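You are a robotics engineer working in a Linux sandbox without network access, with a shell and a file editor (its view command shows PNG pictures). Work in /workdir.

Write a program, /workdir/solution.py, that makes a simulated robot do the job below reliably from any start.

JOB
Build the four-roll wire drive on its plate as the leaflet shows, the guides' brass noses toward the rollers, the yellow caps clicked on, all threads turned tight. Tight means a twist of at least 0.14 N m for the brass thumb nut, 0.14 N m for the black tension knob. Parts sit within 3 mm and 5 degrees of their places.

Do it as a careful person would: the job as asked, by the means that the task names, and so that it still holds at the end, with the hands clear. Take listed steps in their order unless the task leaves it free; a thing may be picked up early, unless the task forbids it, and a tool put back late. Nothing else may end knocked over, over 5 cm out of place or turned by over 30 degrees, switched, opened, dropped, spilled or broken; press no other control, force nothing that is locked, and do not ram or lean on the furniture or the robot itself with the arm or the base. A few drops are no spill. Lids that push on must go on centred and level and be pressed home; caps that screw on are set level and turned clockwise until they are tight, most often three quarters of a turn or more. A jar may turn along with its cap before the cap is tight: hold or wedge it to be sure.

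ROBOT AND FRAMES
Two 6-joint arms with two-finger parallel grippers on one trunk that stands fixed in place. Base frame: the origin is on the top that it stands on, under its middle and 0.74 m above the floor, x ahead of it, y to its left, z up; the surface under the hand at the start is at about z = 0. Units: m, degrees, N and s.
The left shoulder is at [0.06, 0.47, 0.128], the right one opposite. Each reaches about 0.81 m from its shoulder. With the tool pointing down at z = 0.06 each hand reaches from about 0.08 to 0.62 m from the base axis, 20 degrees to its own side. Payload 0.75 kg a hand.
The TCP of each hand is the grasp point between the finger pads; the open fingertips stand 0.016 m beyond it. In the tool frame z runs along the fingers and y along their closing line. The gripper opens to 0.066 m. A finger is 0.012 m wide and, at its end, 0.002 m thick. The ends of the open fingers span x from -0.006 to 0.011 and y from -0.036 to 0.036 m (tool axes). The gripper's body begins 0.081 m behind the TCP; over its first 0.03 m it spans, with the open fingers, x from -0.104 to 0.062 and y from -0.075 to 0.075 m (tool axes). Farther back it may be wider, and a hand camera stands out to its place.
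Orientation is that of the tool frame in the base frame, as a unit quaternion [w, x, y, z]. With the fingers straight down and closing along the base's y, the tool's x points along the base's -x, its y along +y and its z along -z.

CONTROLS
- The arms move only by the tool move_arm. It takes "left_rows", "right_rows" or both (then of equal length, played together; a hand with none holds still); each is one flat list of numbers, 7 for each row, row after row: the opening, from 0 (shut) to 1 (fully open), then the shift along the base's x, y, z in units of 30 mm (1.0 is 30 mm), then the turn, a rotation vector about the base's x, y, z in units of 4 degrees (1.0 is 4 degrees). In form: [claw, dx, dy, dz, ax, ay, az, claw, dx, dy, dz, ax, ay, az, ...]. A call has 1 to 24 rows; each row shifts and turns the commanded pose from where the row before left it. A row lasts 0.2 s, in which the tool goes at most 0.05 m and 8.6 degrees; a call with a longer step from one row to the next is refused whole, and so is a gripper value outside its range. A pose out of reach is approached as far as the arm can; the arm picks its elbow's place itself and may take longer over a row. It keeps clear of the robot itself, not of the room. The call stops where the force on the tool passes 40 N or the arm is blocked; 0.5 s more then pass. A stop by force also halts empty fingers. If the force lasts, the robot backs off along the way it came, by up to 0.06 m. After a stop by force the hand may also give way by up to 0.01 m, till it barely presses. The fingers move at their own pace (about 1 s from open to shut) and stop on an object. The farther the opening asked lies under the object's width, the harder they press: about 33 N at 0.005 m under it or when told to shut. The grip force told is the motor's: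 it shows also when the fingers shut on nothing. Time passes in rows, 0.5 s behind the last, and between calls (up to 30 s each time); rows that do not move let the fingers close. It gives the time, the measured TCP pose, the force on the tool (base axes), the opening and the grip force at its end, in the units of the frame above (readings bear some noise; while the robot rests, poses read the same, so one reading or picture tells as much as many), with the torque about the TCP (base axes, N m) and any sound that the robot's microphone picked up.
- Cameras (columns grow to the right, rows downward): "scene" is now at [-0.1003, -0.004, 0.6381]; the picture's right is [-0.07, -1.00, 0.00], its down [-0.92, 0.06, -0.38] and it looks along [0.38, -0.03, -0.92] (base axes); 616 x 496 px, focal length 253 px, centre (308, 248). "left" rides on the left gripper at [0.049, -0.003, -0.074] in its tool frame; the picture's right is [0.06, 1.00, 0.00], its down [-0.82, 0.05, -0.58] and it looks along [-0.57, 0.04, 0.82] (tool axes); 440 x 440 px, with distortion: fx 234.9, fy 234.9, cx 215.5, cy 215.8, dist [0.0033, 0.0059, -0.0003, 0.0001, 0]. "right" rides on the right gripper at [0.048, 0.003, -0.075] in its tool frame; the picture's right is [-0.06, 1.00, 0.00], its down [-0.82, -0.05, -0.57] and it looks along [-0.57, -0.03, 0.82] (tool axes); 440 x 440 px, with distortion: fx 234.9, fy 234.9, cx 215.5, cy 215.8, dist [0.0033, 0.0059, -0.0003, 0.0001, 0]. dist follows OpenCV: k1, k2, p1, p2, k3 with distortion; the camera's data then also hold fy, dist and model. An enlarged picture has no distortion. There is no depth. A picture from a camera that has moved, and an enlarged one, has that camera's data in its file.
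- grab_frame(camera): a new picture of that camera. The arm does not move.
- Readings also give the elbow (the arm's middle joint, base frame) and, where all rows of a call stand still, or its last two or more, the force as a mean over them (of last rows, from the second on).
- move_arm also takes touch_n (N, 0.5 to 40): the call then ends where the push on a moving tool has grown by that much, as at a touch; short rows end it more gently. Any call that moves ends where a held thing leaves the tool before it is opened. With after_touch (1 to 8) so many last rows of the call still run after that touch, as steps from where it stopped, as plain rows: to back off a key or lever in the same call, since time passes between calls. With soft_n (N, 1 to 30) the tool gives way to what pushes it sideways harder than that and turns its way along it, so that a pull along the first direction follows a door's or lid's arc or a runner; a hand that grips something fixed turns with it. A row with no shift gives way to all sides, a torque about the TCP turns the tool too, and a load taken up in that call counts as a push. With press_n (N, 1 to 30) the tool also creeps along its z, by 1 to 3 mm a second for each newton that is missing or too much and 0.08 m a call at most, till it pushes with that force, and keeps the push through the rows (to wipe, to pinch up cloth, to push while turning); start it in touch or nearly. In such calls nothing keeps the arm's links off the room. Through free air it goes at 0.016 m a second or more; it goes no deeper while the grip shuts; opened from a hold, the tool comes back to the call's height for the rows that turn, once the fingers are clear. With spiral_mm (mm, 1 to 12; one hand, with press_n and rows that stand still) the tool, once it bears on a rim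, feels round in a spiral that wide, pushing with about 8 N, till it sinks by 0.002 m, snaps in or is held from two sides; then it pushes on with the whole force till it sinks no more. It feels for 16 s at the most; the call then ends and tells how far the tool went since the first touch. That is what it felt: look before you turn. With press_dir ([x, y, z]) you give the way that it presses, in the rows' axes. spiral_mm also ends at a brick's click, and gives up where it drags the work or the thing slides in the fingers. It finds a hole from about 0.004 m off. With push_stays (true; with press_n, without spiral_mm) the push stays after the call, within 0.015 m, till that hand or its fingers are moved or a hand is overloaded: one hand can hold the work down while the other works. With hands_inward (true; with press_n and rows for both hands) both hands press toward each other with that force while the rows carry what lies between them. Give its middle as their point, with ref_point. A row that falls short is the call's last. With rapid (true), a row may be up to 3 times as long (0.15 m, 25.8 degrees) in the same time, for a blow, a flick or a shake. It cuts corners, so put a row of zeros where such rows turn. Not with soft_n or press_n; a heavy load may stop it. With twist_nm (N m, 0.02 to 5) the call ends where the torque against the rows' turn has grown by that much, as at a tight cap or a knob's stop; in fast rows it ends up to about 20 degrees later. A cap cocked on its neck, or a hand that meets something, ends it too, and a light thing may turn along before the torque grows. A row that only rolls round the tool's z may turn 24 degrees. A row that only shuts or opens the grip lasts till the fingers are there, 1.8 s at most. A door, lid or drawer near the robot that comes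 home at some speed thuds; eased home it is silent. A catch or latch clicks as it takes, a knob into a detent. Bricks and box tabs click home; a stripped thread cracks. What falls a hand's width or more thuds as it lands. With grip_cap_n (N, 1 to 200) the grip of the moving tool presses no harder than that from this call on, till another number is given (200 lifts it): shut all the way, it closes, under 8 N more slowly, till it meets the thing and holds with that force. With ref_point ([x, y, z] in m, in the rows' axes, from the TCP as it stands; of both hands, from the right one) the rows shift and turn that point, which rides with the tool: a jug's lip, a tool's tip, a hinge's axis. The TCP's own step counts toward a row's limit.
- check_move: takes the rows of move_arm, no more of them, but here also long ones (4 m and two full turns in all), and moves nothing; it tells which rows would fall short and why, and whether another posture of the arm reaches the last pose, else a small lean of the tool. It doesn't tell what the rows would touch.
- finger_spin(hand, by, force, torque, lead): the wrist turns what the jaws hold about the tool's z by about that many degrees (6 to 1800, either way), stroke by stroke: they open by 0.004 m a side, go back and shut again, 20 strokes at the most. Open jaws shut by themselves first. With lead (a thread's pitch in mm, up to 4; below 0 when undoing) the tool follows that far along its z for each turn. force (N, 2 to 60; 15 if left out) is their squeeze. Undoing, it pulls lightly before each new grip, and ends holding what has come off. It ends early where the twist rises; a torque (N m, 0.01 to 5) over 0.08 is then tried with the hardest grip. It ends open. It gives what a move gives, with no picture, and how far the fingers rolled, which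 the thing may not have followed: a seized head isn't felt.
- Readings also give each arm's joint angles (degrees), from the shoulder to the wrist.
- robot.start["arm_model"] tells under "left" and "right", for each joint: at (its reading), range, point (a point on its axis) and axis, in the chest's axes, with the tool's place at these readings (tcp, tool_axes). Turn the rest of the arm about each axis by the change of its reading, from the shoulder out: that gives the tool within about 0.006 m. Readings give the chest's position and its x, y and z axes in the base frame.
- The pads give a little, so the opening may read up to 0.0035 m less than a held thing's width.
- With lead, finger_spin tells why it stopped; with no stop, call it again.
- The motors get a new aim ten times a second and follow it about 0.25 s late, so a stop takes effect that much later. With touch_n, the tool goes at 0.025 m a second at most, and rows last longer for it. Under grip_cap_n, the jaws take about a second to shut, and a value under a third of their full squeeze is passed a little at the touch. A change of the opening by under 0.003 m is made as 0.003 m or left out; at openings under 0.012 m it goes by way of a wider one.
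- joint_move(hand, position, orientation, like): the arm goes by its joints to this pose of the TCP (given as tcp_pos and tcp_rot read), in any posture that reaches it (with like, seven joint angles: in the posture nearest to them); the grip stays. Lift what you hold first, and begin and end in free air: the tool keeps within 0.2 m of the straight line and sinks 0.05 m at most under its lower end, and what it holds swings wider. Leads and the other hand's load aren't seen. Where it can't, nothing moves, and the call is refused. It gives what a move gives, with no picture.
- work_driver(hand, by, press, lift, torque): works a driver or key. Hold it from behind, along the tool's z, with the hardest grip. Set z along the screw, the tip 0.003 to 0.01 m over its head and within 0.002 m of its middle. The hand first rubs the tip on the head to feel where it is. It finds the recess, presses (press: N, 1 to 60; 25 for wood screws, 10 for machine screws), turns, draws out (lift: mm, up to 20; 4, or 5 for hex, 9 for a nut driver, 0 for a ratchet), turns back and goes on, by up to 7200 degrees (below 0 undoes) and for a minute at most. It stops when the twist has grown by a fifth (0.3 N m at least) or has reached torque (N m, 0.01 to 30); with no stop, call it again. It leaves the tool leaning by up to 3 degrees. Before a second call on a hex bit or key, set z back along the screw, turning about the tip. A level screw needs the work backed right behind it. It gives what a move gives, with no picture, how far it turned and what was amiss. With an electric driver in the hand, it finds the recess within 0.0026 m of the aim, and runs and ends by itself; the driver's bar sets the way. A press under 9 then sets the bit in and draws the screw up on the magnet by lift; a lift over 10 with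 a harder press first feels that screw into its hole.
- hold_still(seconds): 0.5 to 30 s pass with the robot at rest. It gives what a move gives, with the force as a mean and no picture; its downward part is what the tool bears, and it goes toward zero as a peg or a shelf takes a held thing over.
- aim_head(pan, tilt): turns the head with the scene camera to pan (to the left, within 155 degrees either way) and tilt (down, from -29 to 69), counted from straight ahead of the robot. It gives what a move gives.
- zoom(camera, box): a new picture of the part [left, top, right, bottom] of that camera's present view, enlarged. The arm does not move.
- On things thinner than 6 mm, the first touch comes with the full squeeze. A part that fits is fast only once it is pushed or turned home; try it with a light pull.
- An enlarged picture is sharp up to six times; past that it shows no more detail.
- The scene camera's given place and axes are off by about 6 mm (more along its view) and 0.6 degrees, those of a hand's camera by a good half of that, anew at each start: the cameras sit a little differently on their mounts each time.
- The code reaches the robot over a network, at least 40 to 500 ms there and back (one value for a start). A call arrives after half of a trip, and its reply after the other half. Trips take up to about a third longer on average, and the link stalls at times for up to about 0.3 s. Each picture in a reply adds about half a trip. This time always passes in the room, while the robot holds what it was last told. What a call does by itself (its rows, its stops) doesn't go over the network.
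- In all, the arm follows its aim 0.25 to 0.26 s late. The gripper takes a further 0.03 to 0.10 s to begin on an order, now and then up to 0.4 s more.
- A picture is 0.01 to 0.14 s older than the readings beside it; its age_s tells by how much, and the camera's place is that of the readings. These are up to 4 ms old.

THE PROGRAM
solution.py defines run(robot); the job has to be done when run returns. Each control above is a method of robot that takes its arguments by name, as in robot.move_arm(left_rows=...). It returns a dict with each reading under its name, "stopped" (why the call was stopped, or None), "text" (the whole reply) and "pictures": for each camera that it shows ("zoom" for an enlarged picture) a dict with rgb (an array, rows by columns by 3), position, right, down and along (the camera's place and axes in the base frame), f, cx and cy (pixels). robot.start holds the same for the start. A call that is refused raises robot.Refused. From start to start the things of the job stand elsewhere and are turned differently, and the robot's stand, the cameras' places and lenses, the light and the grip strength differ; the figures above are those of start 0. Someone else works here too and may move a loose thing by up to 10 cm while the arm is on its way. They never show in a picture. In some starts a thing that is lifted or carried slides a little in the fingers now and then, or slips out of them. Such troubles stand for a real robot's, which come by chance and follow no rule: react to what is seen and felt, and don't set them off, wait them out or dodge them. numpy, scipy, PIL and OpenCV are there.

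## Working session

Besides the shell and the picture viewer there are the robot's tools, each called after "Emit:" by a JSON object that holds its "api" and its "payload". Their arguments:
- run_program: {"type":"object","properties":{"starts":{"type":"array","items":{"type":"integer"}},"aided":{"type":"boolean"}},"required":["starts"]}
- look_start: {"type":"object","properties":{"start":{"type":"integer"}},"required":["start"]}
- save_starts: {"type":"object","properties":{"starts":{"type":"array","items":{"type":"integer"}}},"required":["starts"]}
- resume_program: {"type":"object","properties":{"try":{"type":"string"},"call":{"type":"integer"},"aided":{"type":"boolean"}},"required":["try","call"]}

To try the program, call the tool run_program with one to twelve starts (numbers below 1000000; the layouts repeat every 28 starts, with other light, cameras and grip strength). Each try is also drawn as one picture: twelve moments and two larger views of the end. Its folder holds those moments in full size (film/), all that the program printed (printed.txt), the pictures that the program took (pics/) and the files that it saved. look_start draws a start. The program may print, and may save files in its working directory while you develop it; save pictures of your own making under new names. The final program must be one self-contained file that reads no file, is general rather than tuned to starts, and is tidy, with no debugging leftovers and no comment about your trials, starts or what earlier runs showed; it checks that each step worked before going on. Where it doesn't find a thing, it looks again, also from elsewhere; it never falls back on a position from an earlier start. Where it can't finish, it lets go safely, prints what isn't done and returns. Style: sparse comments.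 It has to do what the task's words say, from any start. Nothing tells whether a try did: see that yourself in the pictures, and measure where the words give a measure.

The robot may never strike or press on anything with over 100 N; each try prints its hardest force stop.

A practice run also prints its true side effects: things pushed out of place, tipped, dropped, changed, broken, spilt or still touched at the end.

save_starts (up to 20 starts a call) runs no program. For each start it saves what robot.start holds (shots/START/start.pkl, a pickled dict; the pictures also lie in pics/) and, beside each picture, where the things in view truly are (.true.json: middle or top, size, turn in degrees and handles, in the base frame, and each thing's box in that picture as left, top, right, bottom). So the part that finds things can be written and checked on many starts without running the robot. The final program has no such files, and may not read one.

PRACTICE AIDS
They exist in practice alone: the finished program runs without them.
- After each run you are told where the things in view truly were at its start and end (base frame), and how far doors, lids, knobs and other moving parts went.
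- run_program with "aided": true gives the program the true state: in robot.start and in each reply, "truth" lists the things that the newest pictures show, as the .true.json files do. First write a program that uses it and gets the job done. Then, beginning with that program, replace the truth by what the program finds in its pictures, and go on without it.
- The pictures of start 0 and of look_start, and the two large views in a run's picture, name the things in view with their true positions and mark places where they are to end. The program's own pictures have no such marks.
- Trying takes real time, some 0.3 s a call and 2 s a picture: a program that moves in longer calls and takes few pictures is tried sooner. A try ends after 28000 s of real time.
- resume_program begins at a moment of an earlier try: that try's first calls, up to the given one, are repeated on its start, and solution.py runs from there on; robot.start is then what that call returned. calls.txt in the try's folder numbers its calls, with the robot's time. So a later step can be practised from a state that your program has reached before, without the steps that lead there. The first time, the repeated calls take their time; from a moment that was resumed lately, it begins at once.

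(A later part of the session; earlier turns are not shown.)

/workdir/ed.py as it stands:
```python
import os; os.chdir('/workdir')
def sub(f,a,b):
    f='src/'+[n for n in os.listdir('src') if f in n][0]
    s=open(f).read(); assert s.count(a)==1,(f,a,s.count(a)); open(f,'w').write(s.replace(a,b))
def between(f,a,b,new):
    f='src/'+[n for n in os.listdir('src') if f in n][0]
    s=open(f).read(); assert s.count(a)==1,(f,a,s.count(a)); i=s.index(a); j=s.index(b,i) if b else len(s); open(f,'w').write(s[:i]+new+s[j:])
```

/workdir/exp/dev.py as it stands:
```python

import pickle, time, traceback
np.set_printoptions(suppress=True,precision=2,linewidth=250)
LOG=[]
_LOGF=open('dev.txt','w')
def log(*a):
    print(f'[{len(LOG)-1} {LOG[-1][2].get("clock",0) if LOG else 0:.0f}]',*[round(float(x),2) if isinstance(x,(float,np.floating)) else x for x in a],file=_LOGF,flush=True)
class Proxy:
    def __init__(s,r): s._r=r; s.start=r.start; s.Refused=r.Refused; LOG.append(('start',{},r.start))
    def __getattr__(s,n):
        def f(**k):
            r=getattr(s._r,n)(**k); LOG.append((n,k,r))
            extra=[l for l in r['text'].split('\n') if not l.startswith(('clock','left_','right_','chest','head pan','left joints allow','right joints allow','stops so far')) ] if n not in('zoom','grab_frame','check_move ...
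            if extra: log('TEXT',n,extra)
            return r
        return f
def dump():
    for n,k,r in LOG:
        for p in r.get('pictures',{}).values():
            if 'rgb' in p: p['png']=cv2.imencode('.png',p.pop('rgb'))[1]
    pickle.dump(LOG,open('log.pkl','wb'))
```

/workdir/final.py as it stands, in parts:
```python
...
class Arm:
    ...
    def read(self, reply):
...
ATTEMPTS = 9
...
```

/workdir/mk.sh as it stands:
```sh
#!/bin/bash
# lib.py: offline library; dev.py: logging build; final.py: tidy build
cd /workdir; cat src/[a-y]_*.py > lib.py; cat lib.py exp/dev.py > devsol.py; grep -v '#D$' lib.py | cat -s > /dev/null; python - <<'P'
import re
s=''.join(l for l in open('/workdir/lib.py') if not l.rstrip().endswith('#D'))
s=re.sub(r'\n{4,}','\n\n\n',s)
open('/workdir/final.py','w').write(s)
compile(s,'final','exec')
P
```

```bash
cd /workdir && cat src/g_job.py
```

```text
# ---------------------------------------------------------------- the job

CARRY_HEIGHT = 150.0
HOVER = 42.0
PICK_GAPS, RELEASE_GAPS = (8, 5, 3), (4.5, 2.5)
ATTEMPTS = 9
STROKE_END = 160.0
TIGHT = 0.14
TWIST_MARGINS = (1.6, 1.25, 1.2, 1.1)  # the more often a twist has been read, the less noise is left in its mean
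WRIST_FRICTION = 0.07


class Load:
    """A part in the fingers, with its hold as the hand camera last saw it."""

    def __init__(self, arm, grasp):
        self.arm, self.grasp, self.kind, self.hold = arm, grasp, grasp.kind, grasp.hold
        self.solids = [(apply(inv(grasp.frame), corners), material) for corners, material in self.kind.fine]
        self.phase, self.support = 0.0, None
        self.is_fast = False
        self.misses = 0

    @property
    def is_held(self):
        return self.arm.opening == 0 and self.grasp.suits(self.arm.width)

    @property
    def in_camera(self):
        return inv(self.arm.mount) @ self.hold @ upright((0, 0, 0), self.phase)

    @property
    def foot(self):
        """The part's pose in the tool frame."""
        return self.hold @ inv(self.grasp.frame)

    @property
    def is_askew(self):
        slide = step_of(inv(self.grasp.hold) @ self.hold)
        return np.linalg.norm(slide[:3]) > 7 or abs(slide[4]) > (5 if self.kind in THREADED else 13) * DEG

    def look(self):
        view = self.arm.look()
        view.fingers.append((self.solids, self.in_camera))
        return view

    def measure(self):
        """Looks at how the part lies in the fingers; tells whether that has changed."""
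        arm = self.arm
        if not self.is_held:
            raise Trouble(f"the {self.kind.name} is not in the fingers")
        if not self.grasp.is_in_sight:
            return False
        middle = self.in_camera[:3, 3]
        view = arm.look(220 + middle[:2] / middle[2] * 235, 180)
        scene = {"before" if self.kind in GEARS else "behind": view.fingers}
        as_before = Fit(view, self.solids, self.in_camera, [0.005] * 6, (2,), **scene).support if self.support else 0.0
        log('hold kept', as_before, self.support) #D
        if as_before > 0.85 * (self.support or 1):
            return False
        toothed = self.kind.period and not self.kind.is_guide
        phases = np.linspace(-0.5, 0.5, 7)[1:] * self.kind.period if toothed else [0]
        fits = []
        for pitch in (0, -6, 6, -13, 13, -22, 22):
            tipped = inv(arm.mount) @ self.hold @ pose(turn=rot([0, pitch * DEG, 0]))
            for farther in (0, 0.04, -0.04):
                guesses = [pose(tipped[:3, 3] * farther) @ tipped @ upright((0, 0, 0), phase) for phase in phases]
                T, _ = sweep(view, self.solids, guesses, 30, 2, **scene)
                fits.append(Fit(view, self.solids, T, [3, 3, 3, 0.5, 2, 3], (6, 4, 3, 2, 2), **scene))
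            if max(fit.support for fit in fits) > 0.9 * (self.support or 0.65):
                break
        fit = max(fits, key=lambda fit: fit.support - 0.005 * tilt_of(inv(self.in_camera) @ fit.T))
        seen = arm.mount @ fit.T
        log('hold', len(fits), fit.support, fit.count, step_of(inv(self.grasp.hold) @ seen) / UNITS, 'width', arm.width) #D
        if fit.support < as_before + 0.12:
            return False
        self.support = fit.support
        self.phase = 0.0 if self.kind.is_guide else yaw_of(inv(self.grasp.hold) @ seen)
        self.hold = seen @ upright((0, 0, 0), -self.phase)
        return True


class Job:
    def __init__(self, robot):
        self.robot, self.bench = robot, Bench(robot)
        self.arm, self.load = self.bench.arms[0], None
        self.tried, self.relayed, self.begun = Counter(), [], False

    # ---- moving about

    def travel(self, arm, goal):
        """Takes a hand up, across and down to a pose, with the other hand out of its way."""
        if arm is not self.arm:
            if not are_near(self.arm.tool, self.arm.park, 30, 30):
                self.travel(self.arm, self.arm.park)
            self.arm = arm
            arm.jump(arm.park)  # a stop of the other arm has reset this one's command too
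        if np.hypot(*(arm.tool - goal)[:2, 3]) < 15 and np.linalg.norm(step_of(inv(goal) @ arm.tool)[3:]) < 15 * DEG:
            return arm.glide(goal)
        start, end = arm.aloft(arm.tool, CARRY_HEIGHT), arm.aloft(goal, CARRY_HEIGHT)
        obstacles, hand = self.bench.obstacles(), np.r_[HAND, finger_points(FULL_OPENING)[::9] + 15 * UP]
        routes = []
        for limit in (800, 500, 440, 380, 320):
            route = [self.between(arm, start, end, share, limit) for share in (0.15, 0.5, 0.85)]
            knots = [arm.joints_for(T) for T in (start, *route, end)]
            passing = [arm.true_pose(a + (b - a) * share) for a, b in zip(knots, knots[1:]) for share in (0.3, 0.65, 1)]
            room = clearance(obstacles, np.array([apply(T, hand) for T in passing]), 15.0).min()
            routes.append((room + 3 * min(3, *map(arm.ease, passing)), route))
        log('travel', arm.side, [round(r[0], 1) for r in routes]) #D
        best = max(merit for merit, _ in routes)
        arm.glide(start, *next(route for merit, route in routes if merit > best - 1), end, goal)

    @staticmethod
    def between(arm, start, end, share, limit):
        a, b = arm.joints_for(start), arm.joints_for(end)
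        T = arm.true_pose(a + (b - a) * share)
        direction, distance = arm.bearing(T[:3, 3])
        return pose(arm.out_at(direction, np.clip(distance, 225, limit), max(T[2, 3], CARRY_HEIGHT)), T[:3, :3])

    def let_go(self):
        arm, opening, self.load = self.arm, self.load.grasp.opening, None
        arm.grip(opening)
        arm.glide(arm.aloft(raised(arm.tool, 30), 0), speed=12)

    # ---- planning

    def picks(self, part):
        bench = self.bench
        if part.stance.is_lying:
            grasps = side_grasps(part.kind, RIGHTING_LEANS + LAYING_LEANS, SKEWS) + end_grasps(part.stance) * bool(part.stance.period)
        else:
            grasps = side_grasps(part.kind, LEANS + (RIGHTING_LEANS + EDGE_LEANS) * (part.kind in bench.upset), SKEWS)
        return best_grasps(bench.arms, bench.obstacles(part), grasps, part.pose, HOVER, PICK_GAPS)

    def mounts(self, seat):
        bench, grasps = self.bench, side_grasps(seat.kind, (0,) if seat.kind in THREADED else LEANS)
        return best_grasps(bench.arms, bench.obstacles(), grasps, bench.plate @ seat.pose, seat.top - seat.height + 10,
                           RELEASE_GAPS)

    def relays(self, stances, ways_on):
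        """For each arm and style of grasp, the best way to set a part down so that it can be taken anew for a way on."""
        best = {}
        for spot in self.bench.free_spots()[::2 if len(stances) > 2 else 1]:
            for part in (Part(stance, upright(spot, yaw)) for stance in stances for yaw in range(0, stance.period or 1, 45)):
                there = self.picks(part)
                onward = min((cost + ways_on[key][0] for key, (cost, _) in there.items() if key in ways_on), default=200)
                onward += 6 * sum(part.distance(earlier.middle) < 40 for earlier in self.relayed)
                for key, (cost, grasp) in there.items():
                    if cost + onward < best.get(key, (np.inf,))[0]:
                        best[key] = cost + onward, grasp, part
        return best

    def ways_on(self, seat):
        """Ever longer ways for a part in the hand: onto its seat, by standing it down, by laying it down elsewhere."""
        ways = self.mounts(seat)
        yield ways
        for stances in ([seat.kind.standing], seat.kind.lying * (seat.kind in self.bench.upset)):
            ways = self.relays(stances, ways)
            yield ways

    def plan(self, seat):
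        """The arm, the part and the grasp to begin with; None if no known part can be taken."""
        def bother(arm, tool):
            off = step_of(inv(raised(tool, HOVER)) @ arm.tool)
            camera_is_low = tool[2, 0] < -0.6
            return min(1.0, np.linalg.norm(off[:3]) / 50 + np.linalg.norm(off[3:])) + 2 * camera_is_low

        def picks():
            return [(cost + self.tried[key] + bother(key[0], grasp.tool(part.pose)) - 8 * min(part.score, 0.75), key, part, grasp)
                    for part in self.bench.parts if part.kind is seat.kind for key, (cost, grasp) in self.picks(part).items()]

        options = picks()
        for onward in self.ways_on(seat) if options else ():
            while plans := [(cost + onward[key][0], key[0], *rest) for cost, key, *rest in options if key in onward]:
                _, arm, part, grasp = min(plans, key=lambda plan: plan[0])
                if arm.reaches(grasp.tool(part.pose)):
                    return arm, part, grasp
                options = picks()
        return None

    # ---- fetching

    def search(self, seat):
        """Looks ever more thoroughly for a part for the seat, and gives the plan for it."""
        bench = self.bench
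        bench.upset.add(seat.kind)
        self.travel(self.arm, self.arm.park)
        bench.survey()
        for arm in bench.arms:
            arm.refused.clear()
        stations = [(arm, (x, -arm.hand * y, 190)) for y in (60, 260, 480) for x in (380, 200) for arm in bench.arms]
        for arm, place in stations:
            plan = self.plan(seat)
            if plan:
                return plan
            station = arm.aloft(tool_at(place, arm.bearing(place)[0], -15), 0)
            if arm.ease(station) > 0 and clearance(bench.obstacles(), apply(station, HAND)) > 20:
                self.travel(arm, station)
                bench.take_in([arm.look()], 400)
        raise Trouble(f"no {seat.kind.name} was found within reach")

    def approach(self, seat):
        """Brings an open hand over a part for the seat, until the hand's own camera sees it there; gives the plan."""
        bench, in_sight = self.bench, []
        for _ in range(10):
            arm, part, grasp = self.plan(seat) or self.search(seat)
            log('plan', seat.name, arm.side, part.pose[:3, 3], 'pick', grasp.turn, grasp.lean, grasp.room, grasp.opening) #D
            hover = raised(grasp.tool(part.pose), HOVER)
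            if part in in_sight and are_near(arm.tool, hover, 20, 20):
                return arm, part, grasp
            arm.opening = FULL_OPENING
            self.tried[arm, grasp.style] += 1
            self.travel(arm, hover)
            in_sight = bench.take_in([arm.look()], 230)
            if part in bench.parts:
                log('UNSEEN', part.kind.name, part.pose[:3, 3], part.score) #D
                bench.doubt(part)
            else:
                self.tried[arm, grasp.style] -= 1
        raise Trouble(f"the hand did not get over the {seat.kind.name}")

    def fetch(self, seat):
        bench = self.bench
        arm, part, grasp = self.approach(seat)
        self.tried[arm, grasp.style] += 1
        hover = raised(grasp.tool(part.pose), HOVER)
        arm.opening = grasp.opening
        arm.glide(hover, raised(hover, 4 - HOVER), speed=14)
        view = arm.look()
        kind, solids, fixtures = part.kind, part.stance.seen(inv(view.pose) @ part.frame), bench.fixtures(view)
        T, _ = sweep(view, solids, [inv(view.pose) @ part.frame], 8, 2, before=fixtures)
        fit = Fit(view, solids, T, [1, 1, 1, 0.2, 0.2, 5], (5, 2.5, 2), before=fixtures, spacing=2.0)
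        colours = Colours(view, fixtures)
        coloured = max(colours.share_coloured(part.stance, fit.T, material) for material in kind.colours)
        log('at part', fit.support, coloured, (view.pose @ fit.T)[:3, 3], (view.pose @ fit.T - part.frame)[:3, 3]) #D
        is_seen = fit.support > 0.25 and fit.support + coloured > 0.75
        if not is_seen and coloured < 0.35 and colours.share_shown(part.stance, inv(view.pose) @ part.frame) > 0.15:
            raise Trouble(f"the {kind.name} is not between the fingers")
        bench.parts.remove(part)
        self.close_on(grasp, view.pose @ fit.T @ part.stance.rest if is_seen else part.pose)
        arm.glide(hover, speed=20)
        self.load.measure()

    def close_on(self, grasp, T):
        """Centres the open fingers on the part at pose T and shuts them; higher up again if they met a gear's rim."""
        arm, pads = self.arm, grasp.hold[:3, 3]
        for higher in (0, 3):
            for _ in range(6):
                miss = apply(raised(T, higher), grasp.frame[:3, 3]) - apply(arm.tool, pads)
                log('  centre', miss) #D
                if np.abs(miss).max() < 1.0:
                    break
                arm.inch(miss, pads)
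            arm.grip(0)
            log('gripped', arm.width, arm.reply[arm.side + '_grip_force']) #D
            if higher or grasp.kind not in GEARS or arm.width < grasp.width + 8:
                break
            arm.grip(max(grasp.opening, arm.width + 6))
        self.load = Load(arm, grasp)
        if not self.load.is_held:
            raise Trouble(f"the fingers missed the {grasp.kind.name}")

    def set_down(self, seat):
        """Puts the load on a free spot of the table, to be taken anew."""
        arm, load, bench = self.arm, self.load, self.bench
        key = arm, load.grasp.style
        for _ in range(6):
            relay = next((ways[key] for ways in islice(self.ways_on(seat), 1, None) if key in ways), None)
            if not relay:
                break
            _, load.grasp, part = relay
            log('RELAY', arm.side, part.middle, part.stance.is_lying, load.grasp.turn, load.grasp.lean) #D
            if not arm.reaches(load.grasp.tool(part.pose)):
                continue
            self.travel(arm, arm.aloft(raised(part.pose, HOVER) @ inv(load.foot), 0))
            bench.take_in([load.look()], 230)
            if all(other.distance(part.middle) > 45 for other in bench.parts):
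                load.measure()
                arm.glide(raised(part.pose, 5) @ inv(load.foot), speed=14)
                arm.sink((arm.tool @ load.foot - part.pose)[2, 3] + 4, load.foot[:3, 3])
                bench.parts.append(part)
                self.relayed.append(part)
                return self.let_go()
        raise Trouble(f"there is no room to set the {load.kind.name} down")

    # ---- mounting

    def locate(self, seats=()):
        """The plate's pose as the working hand sees it."""
        view = (self.load or self.arm).look()
        fit = self.bench.see_plate(view, seats=seats)
        return view.pose @ fit.T if fit else self.bench.plate

    def foot_height(self, plate):
        return (inv(plate) @ self.arm.tool @ self.load.foot)[2, 3]

    def hover_over(self, seat):
        """Brings the load over its peg, at the place from where the shoulder alone can lower it."""
        arm, load = self.arm, self.load
        for _ in range(3):
            entry = raised(self.bench.plate @ seat.pose, seat.entry - seat.height)
            tool = load.grasp.tool(entry) if seat.kind in THREADED else entry @ inv(load.foot)
            tool = pose(entry[:3, 3] - (tool @ load.foot)[:3, 3]) @ tool
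            if load.is_askew or arm.ease(tool) < -2:
                load.misses += 2
                raise Trouble(f"the {seat.kind.name} has slid in the fingers")
            q = arm.joints_for(tool)
            q[1] += (seat.top - seat.entry + 10) / arm.jacobian(q, load.foot[:3, 3])[2, 1]
            self.travel(arm, arm.true_pose(q))
            before = load.hold
            if not load.measure() or tilt_of(inv(before) @ load.hold) < 2:
                return

    def line_up(self, seat):
        """Inches the load until it would sink right onto its peg; gives the plate's pose as last seen."""
        arm, load = self.arm, self.load
        point = load.foot[:3, 3]
        for attempt in range(11):
            plate = self.locate()
            foot = arm.tool @ load.foot
            miss = apply(plate, (*seat.aim, seat.entry)) - foot[:3, 3]
            spare = -miss[2] - (seat.top - seat.entry)
            miss += miss[2] * arm.sinking(point)
            spin = wrap(yaw_of(plate @ seat.pose) - yaw_of(foot)) * seat.kind.is_guide
            log('  align', miss[:2], spare, spin) #D
            if np.hypot(*miss[:2]) < 0.5 + 0.01 * attempt ** 2 and spare < 9 and abs(spin) < 1.2:
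                return plate
            arm.inch(miss + (0 if 2 < spare < 8 else spare - 5) * arm.sinking(point), point, spin, True)
        raise Trouble(f"the {seat.name} could not be lined up")

    def enter(self, seat):
        """Starts the load on its peg."""
        arm, load = self.arm, self.load
        self.hover_over(seat)
        plate = self.line_up(seat)
        point = load.foot[:3, 3]
        arm.sink(self.foot_height(plate) - seat.entry + 6, point)
        log('PUSH', seat.name, self.where(seat, plate), arm.force) #D
        for wiggle, reach in ((2, 3.5), (4, 2.0)):
            foot = inv(plate) @ arm.tool @ load.foot
            if foot[2, 3] > seat.entry - 2.5 and np.hypot(*foot[:2, 3] - seat.at) < reach:
                arm.press(2.5, point, wiggle)
                log('WIGGLE', wiggle, self.where(seat, plate), arm.force) #D
        load.measure()
        plate = self.locate()
        foot = inv(plate) @ arm.tool @ load.foot
        depth = seat.entry - foot[2, 3]
        log('ENTERED', seat.entry, self.where(seat, plate), arm.force) #D
        if depth < 1.5 or np.hypot(*foot[:2, 3] - seat.at) > min(3.5, 2 + 0.3 * depth) or tilt_of(foot) > 8:
            raise Trouble(f"the {seat.name} did not go onto its peg")
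        return plate

    def push_home(self, seat, plate):
        arm, load = self.arm, self.load
        arm.glide(plate @ seat.pose @ inv(load.foot), speed=6, free=False)
        for force, wiggle, slack in ((3, 0, 1.5), (4, 2, 1.5), (7, 4, 2.4)):
            arm.press(force, load.foot[:3, 3], wiggle)
            load.measure()
            plate = self.locate()
            log('PRESSED', force, seat.height, self.where(seat, plate), arm.force) #D
            if self.foot_height(plate) < seat.height + slack:
                return
        raise Trouble(f"the {seat.name} did not go home")

    @property
    def is_clicked(self):
        return self.bench.sounds[-1:] == ["snap"]

    def click(self, seat):
        """Presses on a cap with the shut fingertips until it is heard to snap in."""
        arm = self.arm
        arm.grip(0)
        tips = np.array([2.5 - np.clip(arm.tool[2, 0] / DEG, -5, 5), 0, FINGERTIP])
        for _ in range(4):
            miss = apply(self.locate([seat]), (*seat.at, seat.height + CAP.height)) - apply(arm.tool, tips)
            aside = miss + miss[2] * arm.sinking(tips)
            log('  over cap', miss, aside) #D
            if np.hypot(*aside[:2]) < 1.5:
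                break
            arm.inch(aside, tips)
        arm.sink(-miss[2], tips)
        for force in (16, 22, 27):
            arm.press(force, tips)
            log('CLICK', force, self.bench.sounds, apply(inv(self.bench.plate) @ arm.tool, tips)) #D
            if self.is_clicked:
                break
        arm.sink(-20, tips)
        arm.grip(FULL_OPENING)
        if not self.is_clicked:
            raise Trouble(f"the {seat.name} did not click on")

    def catch_thread(self, seat):
        """Gives the first turn under a light push, and tries it with a light pull."""
        arm, load = self.arm, self.load
        point = load.foot[:3, 3]
        arm.send([arm.inverse(raised(arm.aim, -4))])
        arm.roll_to(STROKE_END)
        arm.relax()
        low = arm.tool[2, 3]
        arm.sink(-6, point)
        log('PULL', arm.tool[2, 3] - low, arm.force) #D
        if arm.tool[2, 3] > low + 3.5:
            raise Trouble(f"the {seat.name} did not catch its thread")
        load.is_fast = True
        arm.relax()

    def regrip(self, roll):
        """Opens the fingers, rolls the wrist back and takes the load again, a little lower."""
        arm = self.arm
        arm.grip(self.load.grasp.opening)
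        drop = (arm.roll - roll) / 360
        stopped = arm.roll_to(roll)
        arm.send([arm.inverse(raised(arm.aim, -drop))])
        arm.grip(0)
        if stopped or not self.load.is_held:
            raise Trouble(f"the fingers lost the {self.load.kind.name}")

    def tighten(self, seat):
        """Runs a thread down stroke by stroke, until it takes the twist."""
        arm, twists = self.arm, []
        for _ in range(14):
            self.regrip(-STROKE_END)
            stopped = arm.roll_to(STROKE_END, twist_nm=0.1)
            log('STROKE', arm.roll, arm.twist, self.where(seat, self.bench.plate), arm.force, arm.width) #D
            if stopped and (twist := self.twist_taken()) > 0.7 * TIGHT:
                twists.append(twist)
                if np.mean(twists) > TIGHT * TWIST_MARGINS[len(twists) - 1]:
                    return
                if len(twists) == len(TWIST_MARGINS):
                    break
        raise Trouble(f"the {seat.name} does not get tight")

    def twist_taken(self):
        """Turns on in small steps; gives the twist that built up before it was ample or the fingers slid."""
        self.regrip(-60)
        readings, highest = [0.0, 0.0], 0.0
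        for roll in range(-57, -15, 3):
            self.arm.roll_to(roll)
            readings.append(self.arm.twist - WRIST_FRICTION)
            highest = max(highest, np.mean(readings[-3:]))
            if highest > TIGHT * TWIST_MARGINS[0]:
                break
        log('TWISTS', highest, np.array(readings[2:]), self.arm.force, self.arm.width) #D
        return highest

    def inspect(self, seat):
        """The seat's pose as the working hand sees it; None if its part is not there."""
        view, kind = self.arm.look(), seat.kind
        plate = self.bench.see_plate(view, seats=[seat])
        T = (plate.T if plate else inv(view.pose) @ self.bench.plate) @ seat.pose
        if kind.is_guide:  # glare may wash out the colour of its flat top
            spread = [0.3, 0.3, 0.5, 0.1, 0.1, 1]
            evidence = Fit(view, kind.standing.seen(T), T, spread, (3, 2), before=view.fingers, spacing=2.0).support
        else:
            evidence = Colours(view, view.fingers).share_coloured(kind.standing, T, kind.material)
        log('INSPECT', seat.name, evidence) #D
        return view.pose @ T if evidence > 0.4 else None

    def take_on_peg(self, seat):
        """Looks at a seat again and takes hold of the part on it; tells whether there was one."""
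        mounts = self.mounts(seat)
        if not mounts:
            raise Trouble(f"no hand gets at the {seat.name}")
        (arm, _), (_, grasp) = min(mounts.items(), key=lambda item: item[1][0])
        arm.opening = grasp.opening
        self.travel(arm, arm.aloft(raised(grasp.tool(self.bench.plate @ seat.pose), seat.entry - seat.height + 25), 0))
        T = self.inspect(seat)
        if T is None:
            return False
        view = arm.look()

        def match(height):
            guess = inv(view.pose) @ raised(T, height)
            return sum(sweep(view, shape, [guess], 2, 1, before=view.fingers)[1] for shape in (seat.kind.plain, seat.kind.fine))

        height = max(np.arange(0, seat.entry - seat.height + 2, 1.5), key=match)
        arm.glide(raised(grasp.tool(T), height + 2), speed=10)
        self.close_on(grasp, self.locate([seat]) @ raised(seat.pose, height))
        self.load.is_fast = seat.kind in THREADED or self.is_clicked
        self.load.measure()
        return True

    def take_for(self, seat):
        """Gets a part into a hand in such a grasp that it can go onto the seat."""
        for _ in range(4):
            if not self.load:
                self.fetch(seat)
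            mount = self.mounts(seat).get((self.arm, self.load.grasp.style))
            if mount and not self.load.is_askew and self.load.misses < 2:
                self.load.grasp = mount[1]
                return
            self.set_down(seat)
        raise Trouble(f"no grasp suits the {seat.name}")

    def bring(self, seat):
        """Gets the seat's part onto its peg, from wherever an earlier attempt has left it; gives the plate's pose."""
        if self.begun and not self.load and self.take_on_peg(seat):
            return self.locate()
        self.take_for(seat)
        self.begun = True
        return self.enter(seat)

    def install(self, seat):
        plate = self.bring(seat)
        if seat.kind in THREADED:
            if not self.load.is_fast:
                self.catch_thread(seat)
            self.tighten(seat)
        elif seat.kind is not CAP:
            self.push_home(seat, plate)
        self.let_go()
        if self.inspect(seat) is None:
            raise Trouble(f"the {seat.name} did not stay in its place")
        if seat.kind is CAP:
            self.click(seat)
        elif seat.kind in THREADED:
            self.arm.back_off(20)

    def recover(self):
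        """Gets the hand clear after a trouble, keeping hold of a loose part, or looking where it has fallen."""
        arm, load = self.arm, self.load
        is_lost = load and not load.is_fast and not load.is_held
        if load and (is_lost or load.is_fast):
            self.load = None
            arm.grip(min(FULL_OPENING, max(load.grasp.opening, arm.width + 8)))
        elif load:
            load.misses += 1
        arm.back_off(np.clip(CARRY_HEIGHT - arm.tool[2, 3], 10, 50))
        if is_lost:
            self.bench.upset.add(load.kind)
            self.travel(arm, arm.park)
            self.bench.survey()

    def fill(self, seat):
        """Installs a seat's part, in as many attempts as that takes."""
        self.tried, self.relayed, self.begun = Counter(), [], False
        self.bench.sounds.clear()
        for arm in self.bench.arms:
            arm.refused.clear()
        for attempt in range(ATTEMPTS):
            try:
                if attempt:
                    self.recover()
                return self.install(seat)
            except (Trouble, self.robot.Refused) as trouble:
                log('TROUBLE', seat.name, trouble) #D
                if attempt == ATTEMPTS - 1:
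                    raise

    def build(self):
        self.bench.set_up()
        for seat in SEATS:
            self.fill(seat)
            self.bench.mounted.append(seat)
            log('MOUNTED', seat.name) #D
        self.travel(self.arm, self.arm.park)

    def give_up(self, seat):
        """Sets down what is in the hand and takes both hands clear."""
        for _ in range(3):
            with suppress(Trouble, self.robot.Refused):
                self.recover()
                if self.load:
                    self.set_down(seat)
                    self.arm.back_off(50)
                for arm in self.bench.arms:
                    arm.jump(arm.aloft(arm.tool, CARRY_HEIGHT))
                    arm.jump(arm.park)
                return

    def where(self, seat, plate): #D
        return step_of(inv(plate @ upright((*seat.at, 0), yaw_of(seat.pose))) @ self.arm.tool @ self.load.foot) / UNITS #D


def run(robot):
    robot = Proxy(robot) #D
    job = Job(robot)
    try:
        job.build()
        print("The wire drive is built.")
        log('DONE') #D
    except Exception as trouble:
        log(traceback.format_exc()) #D
        open_seats = [seat for seat in SEATS if seat not in job.bench.mounted]
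        print(f"Stopped: {trouble}. Not done: {', '.join(seat.name for seat in open_seats) or 'nothing'}.")
        job.give_up(open_seats[0] if open_seats else None)
    finally: dump() #D
```

```bash
cd /workdir && cp -r src src_036 && python - <<'EOF'
from ed import *
sub('job', '''                if attempt == ATTEMPTS - 1:
                    raise
''', '''                if attempt == ATTEMPTS - 1:
                    raise
                print(f"Trying again: {trouble}.")
''')
EOF
./mk.sh && python - <<'EOF'
import ast, re, collections
src=open('/workdir/final.py').read()
tree=ast.parse(src)
words=collections.Counter(re.findall(r'[A-Za-z_]\w*', src))
names=set()
for n in ast.walk(tree):
    if isinstance(n,(ast.FunctionDef,ast.ClassDef)): names.add(n.name)
    elif isinstance(n,ast.Name) and isinstance(n.ctx,ast.Store): names.add(n.id)
    elif isinstance(n,ast.Attribute) and isinstance(n.ctx,ast.Store): names.add(n.attr)
    elif isinstance(n,ast.alias): names.add((n.asname or n.name).split('.')[0])
    elif isinstance(n,ast.arg): names.add(n.arg)
print('used once:',[n for n in names if words[n]<2])
print(max(len(l) for l in src.splitlines()))
print(re.findall(r'open\(|pickle|truth|imwrite|savez?\(', src))
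EOF
sed -n 1,80p final.py; tail -45 final.py
```

```text
used once: ['__len__', 'run']
134
[]
"""Builds the four-roll wire drive. Lengths are in mm; poses are 4x4 matrices."""
import re
from collections import Counter
from contextlib import suppress
from itertools import islice

import cv2
import numpy as np
from scipy.optimize import least_squares
from scipy.spatial.transform import Rotation

# ---------------------------------------------------------------- geometry

DEG = np.pi / 180
UP = np.array([0.0, 0.0, 1.0])
UNITS = np.array([1, 1, 1, DEG, DEG, DEG])


def rot(vector):
    return cv2.Rodrigues(np.array(vector, float))[0]


def rotvec(matrix):
    return Rotation.from_matrix(matrix).as_rotvec()


def pose(place=(0, 0, 0), turn=np.eye(3)):
    T = np.eye(4)
    T[:3, :3], T[:3, 3] = turn, place
    return T


def upright(place, yaw=0.0):
    return pose(place, rot(UP * yaw * DEG))


def inv(T):
    return pose(-T[:3, :3].T @ T[:3, 3], T[:3, :3].T)


def apply(T, points):
    return np.asarray(points, float) @ T[:3, :3].T + T[:3, 3]


def nudge(step):
    return pose(step[:3], rot(step[3:]))


def step_of(T):
    return np.r_[T[:3, 3], rotvec(T[:3, :3])]


def are_near(a, b, distance, angle):
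    turn = a[:3, :3].T @ b[:3, :3]
    return np.linalg.norm((a - b)[:3, 3]) < distance and np.trace(turn) > 1 + 2 * np.cos(angle * DEG)


def raised(T, height):
    return pose(UP * height) @ T


def yaw_of(T):
    return np.arctan2(T[1, 0], T[0, 0]) / DEG


def tilt_of(T):
    return np.arccos(min(1.0, abs(T[2, 2]))) / DEG


def wrap(angle, period=360.0):
    return (angle + period / 2) % period - period / 2


def tool_at(place, heading, lean=0.0):
    """Tool pose with the fingers down and the hand camera looking toward the heading."""
    return pose(place, rot(UP * heading * DEG) @ rot([0, (180 - lean) * DEG, 0]))


# ---------------------------------------------------------------- shapes

        """Installs a seat's part, in as many attempts as that takes."""
        self.tried, self.relayed, self.begun = Counter(), [], False
        self.bench.sounds.clear()
        for arm in self.bench.arms:
            arm.refused.clear()
        for attempt in range(ATTEMPTS):
            try:
                if attempt:
                    self.recover()
                return self.install(seat)
            except (Trouble, self.robot.Refused) as trouble:
                if attempt == ATTEMPTS - 1:
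                    raise
                print(f"Trying again: {trouble}.")

    def build(self):
        self.bench.set_up()
        for seat in SEATS:
            self.fill(seat)
            self.bench.mounted.append(seat)
        self.travel(self.arm, self.arm.park)

    def give_up(self, seat):
        """Sets down what is in the hand and takes both hands clear."""
        for _ in range(3):
            with suppress(Trouble, self.robot.Refused):
                self.recover()
                if self.load:
                    self.set_down(seat)
                    self.arm.back_off(50)
                for arm in self.bench.arms:
                    arm.jump(arm.aloft(arm.tool, CARRY_HEIGHT))
                    arm.jump(arm.park)
                return


def run(robot):
    job = Job(robot)
    try:
        job.build()
        print("The wire drive is built.")
    except Exception as trouble:
        open_seats = [seat for seat in SEATS if seat not in job.bench.mounted]
        print(f"Stopped: {trouble}. Not done: {', '.join(seat.name for seat in open_seats) or 'nothing'}.")
        job.give_up(open_seats[0] if open_seats else None)
```

```bash
cd /workdir && cp final.py solution.py && python -c "import solution; print('ok')" && md5sum solution.py
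```

```text
ok
a3afafc6d31fe738a8250e7566d113be  solution.py
```

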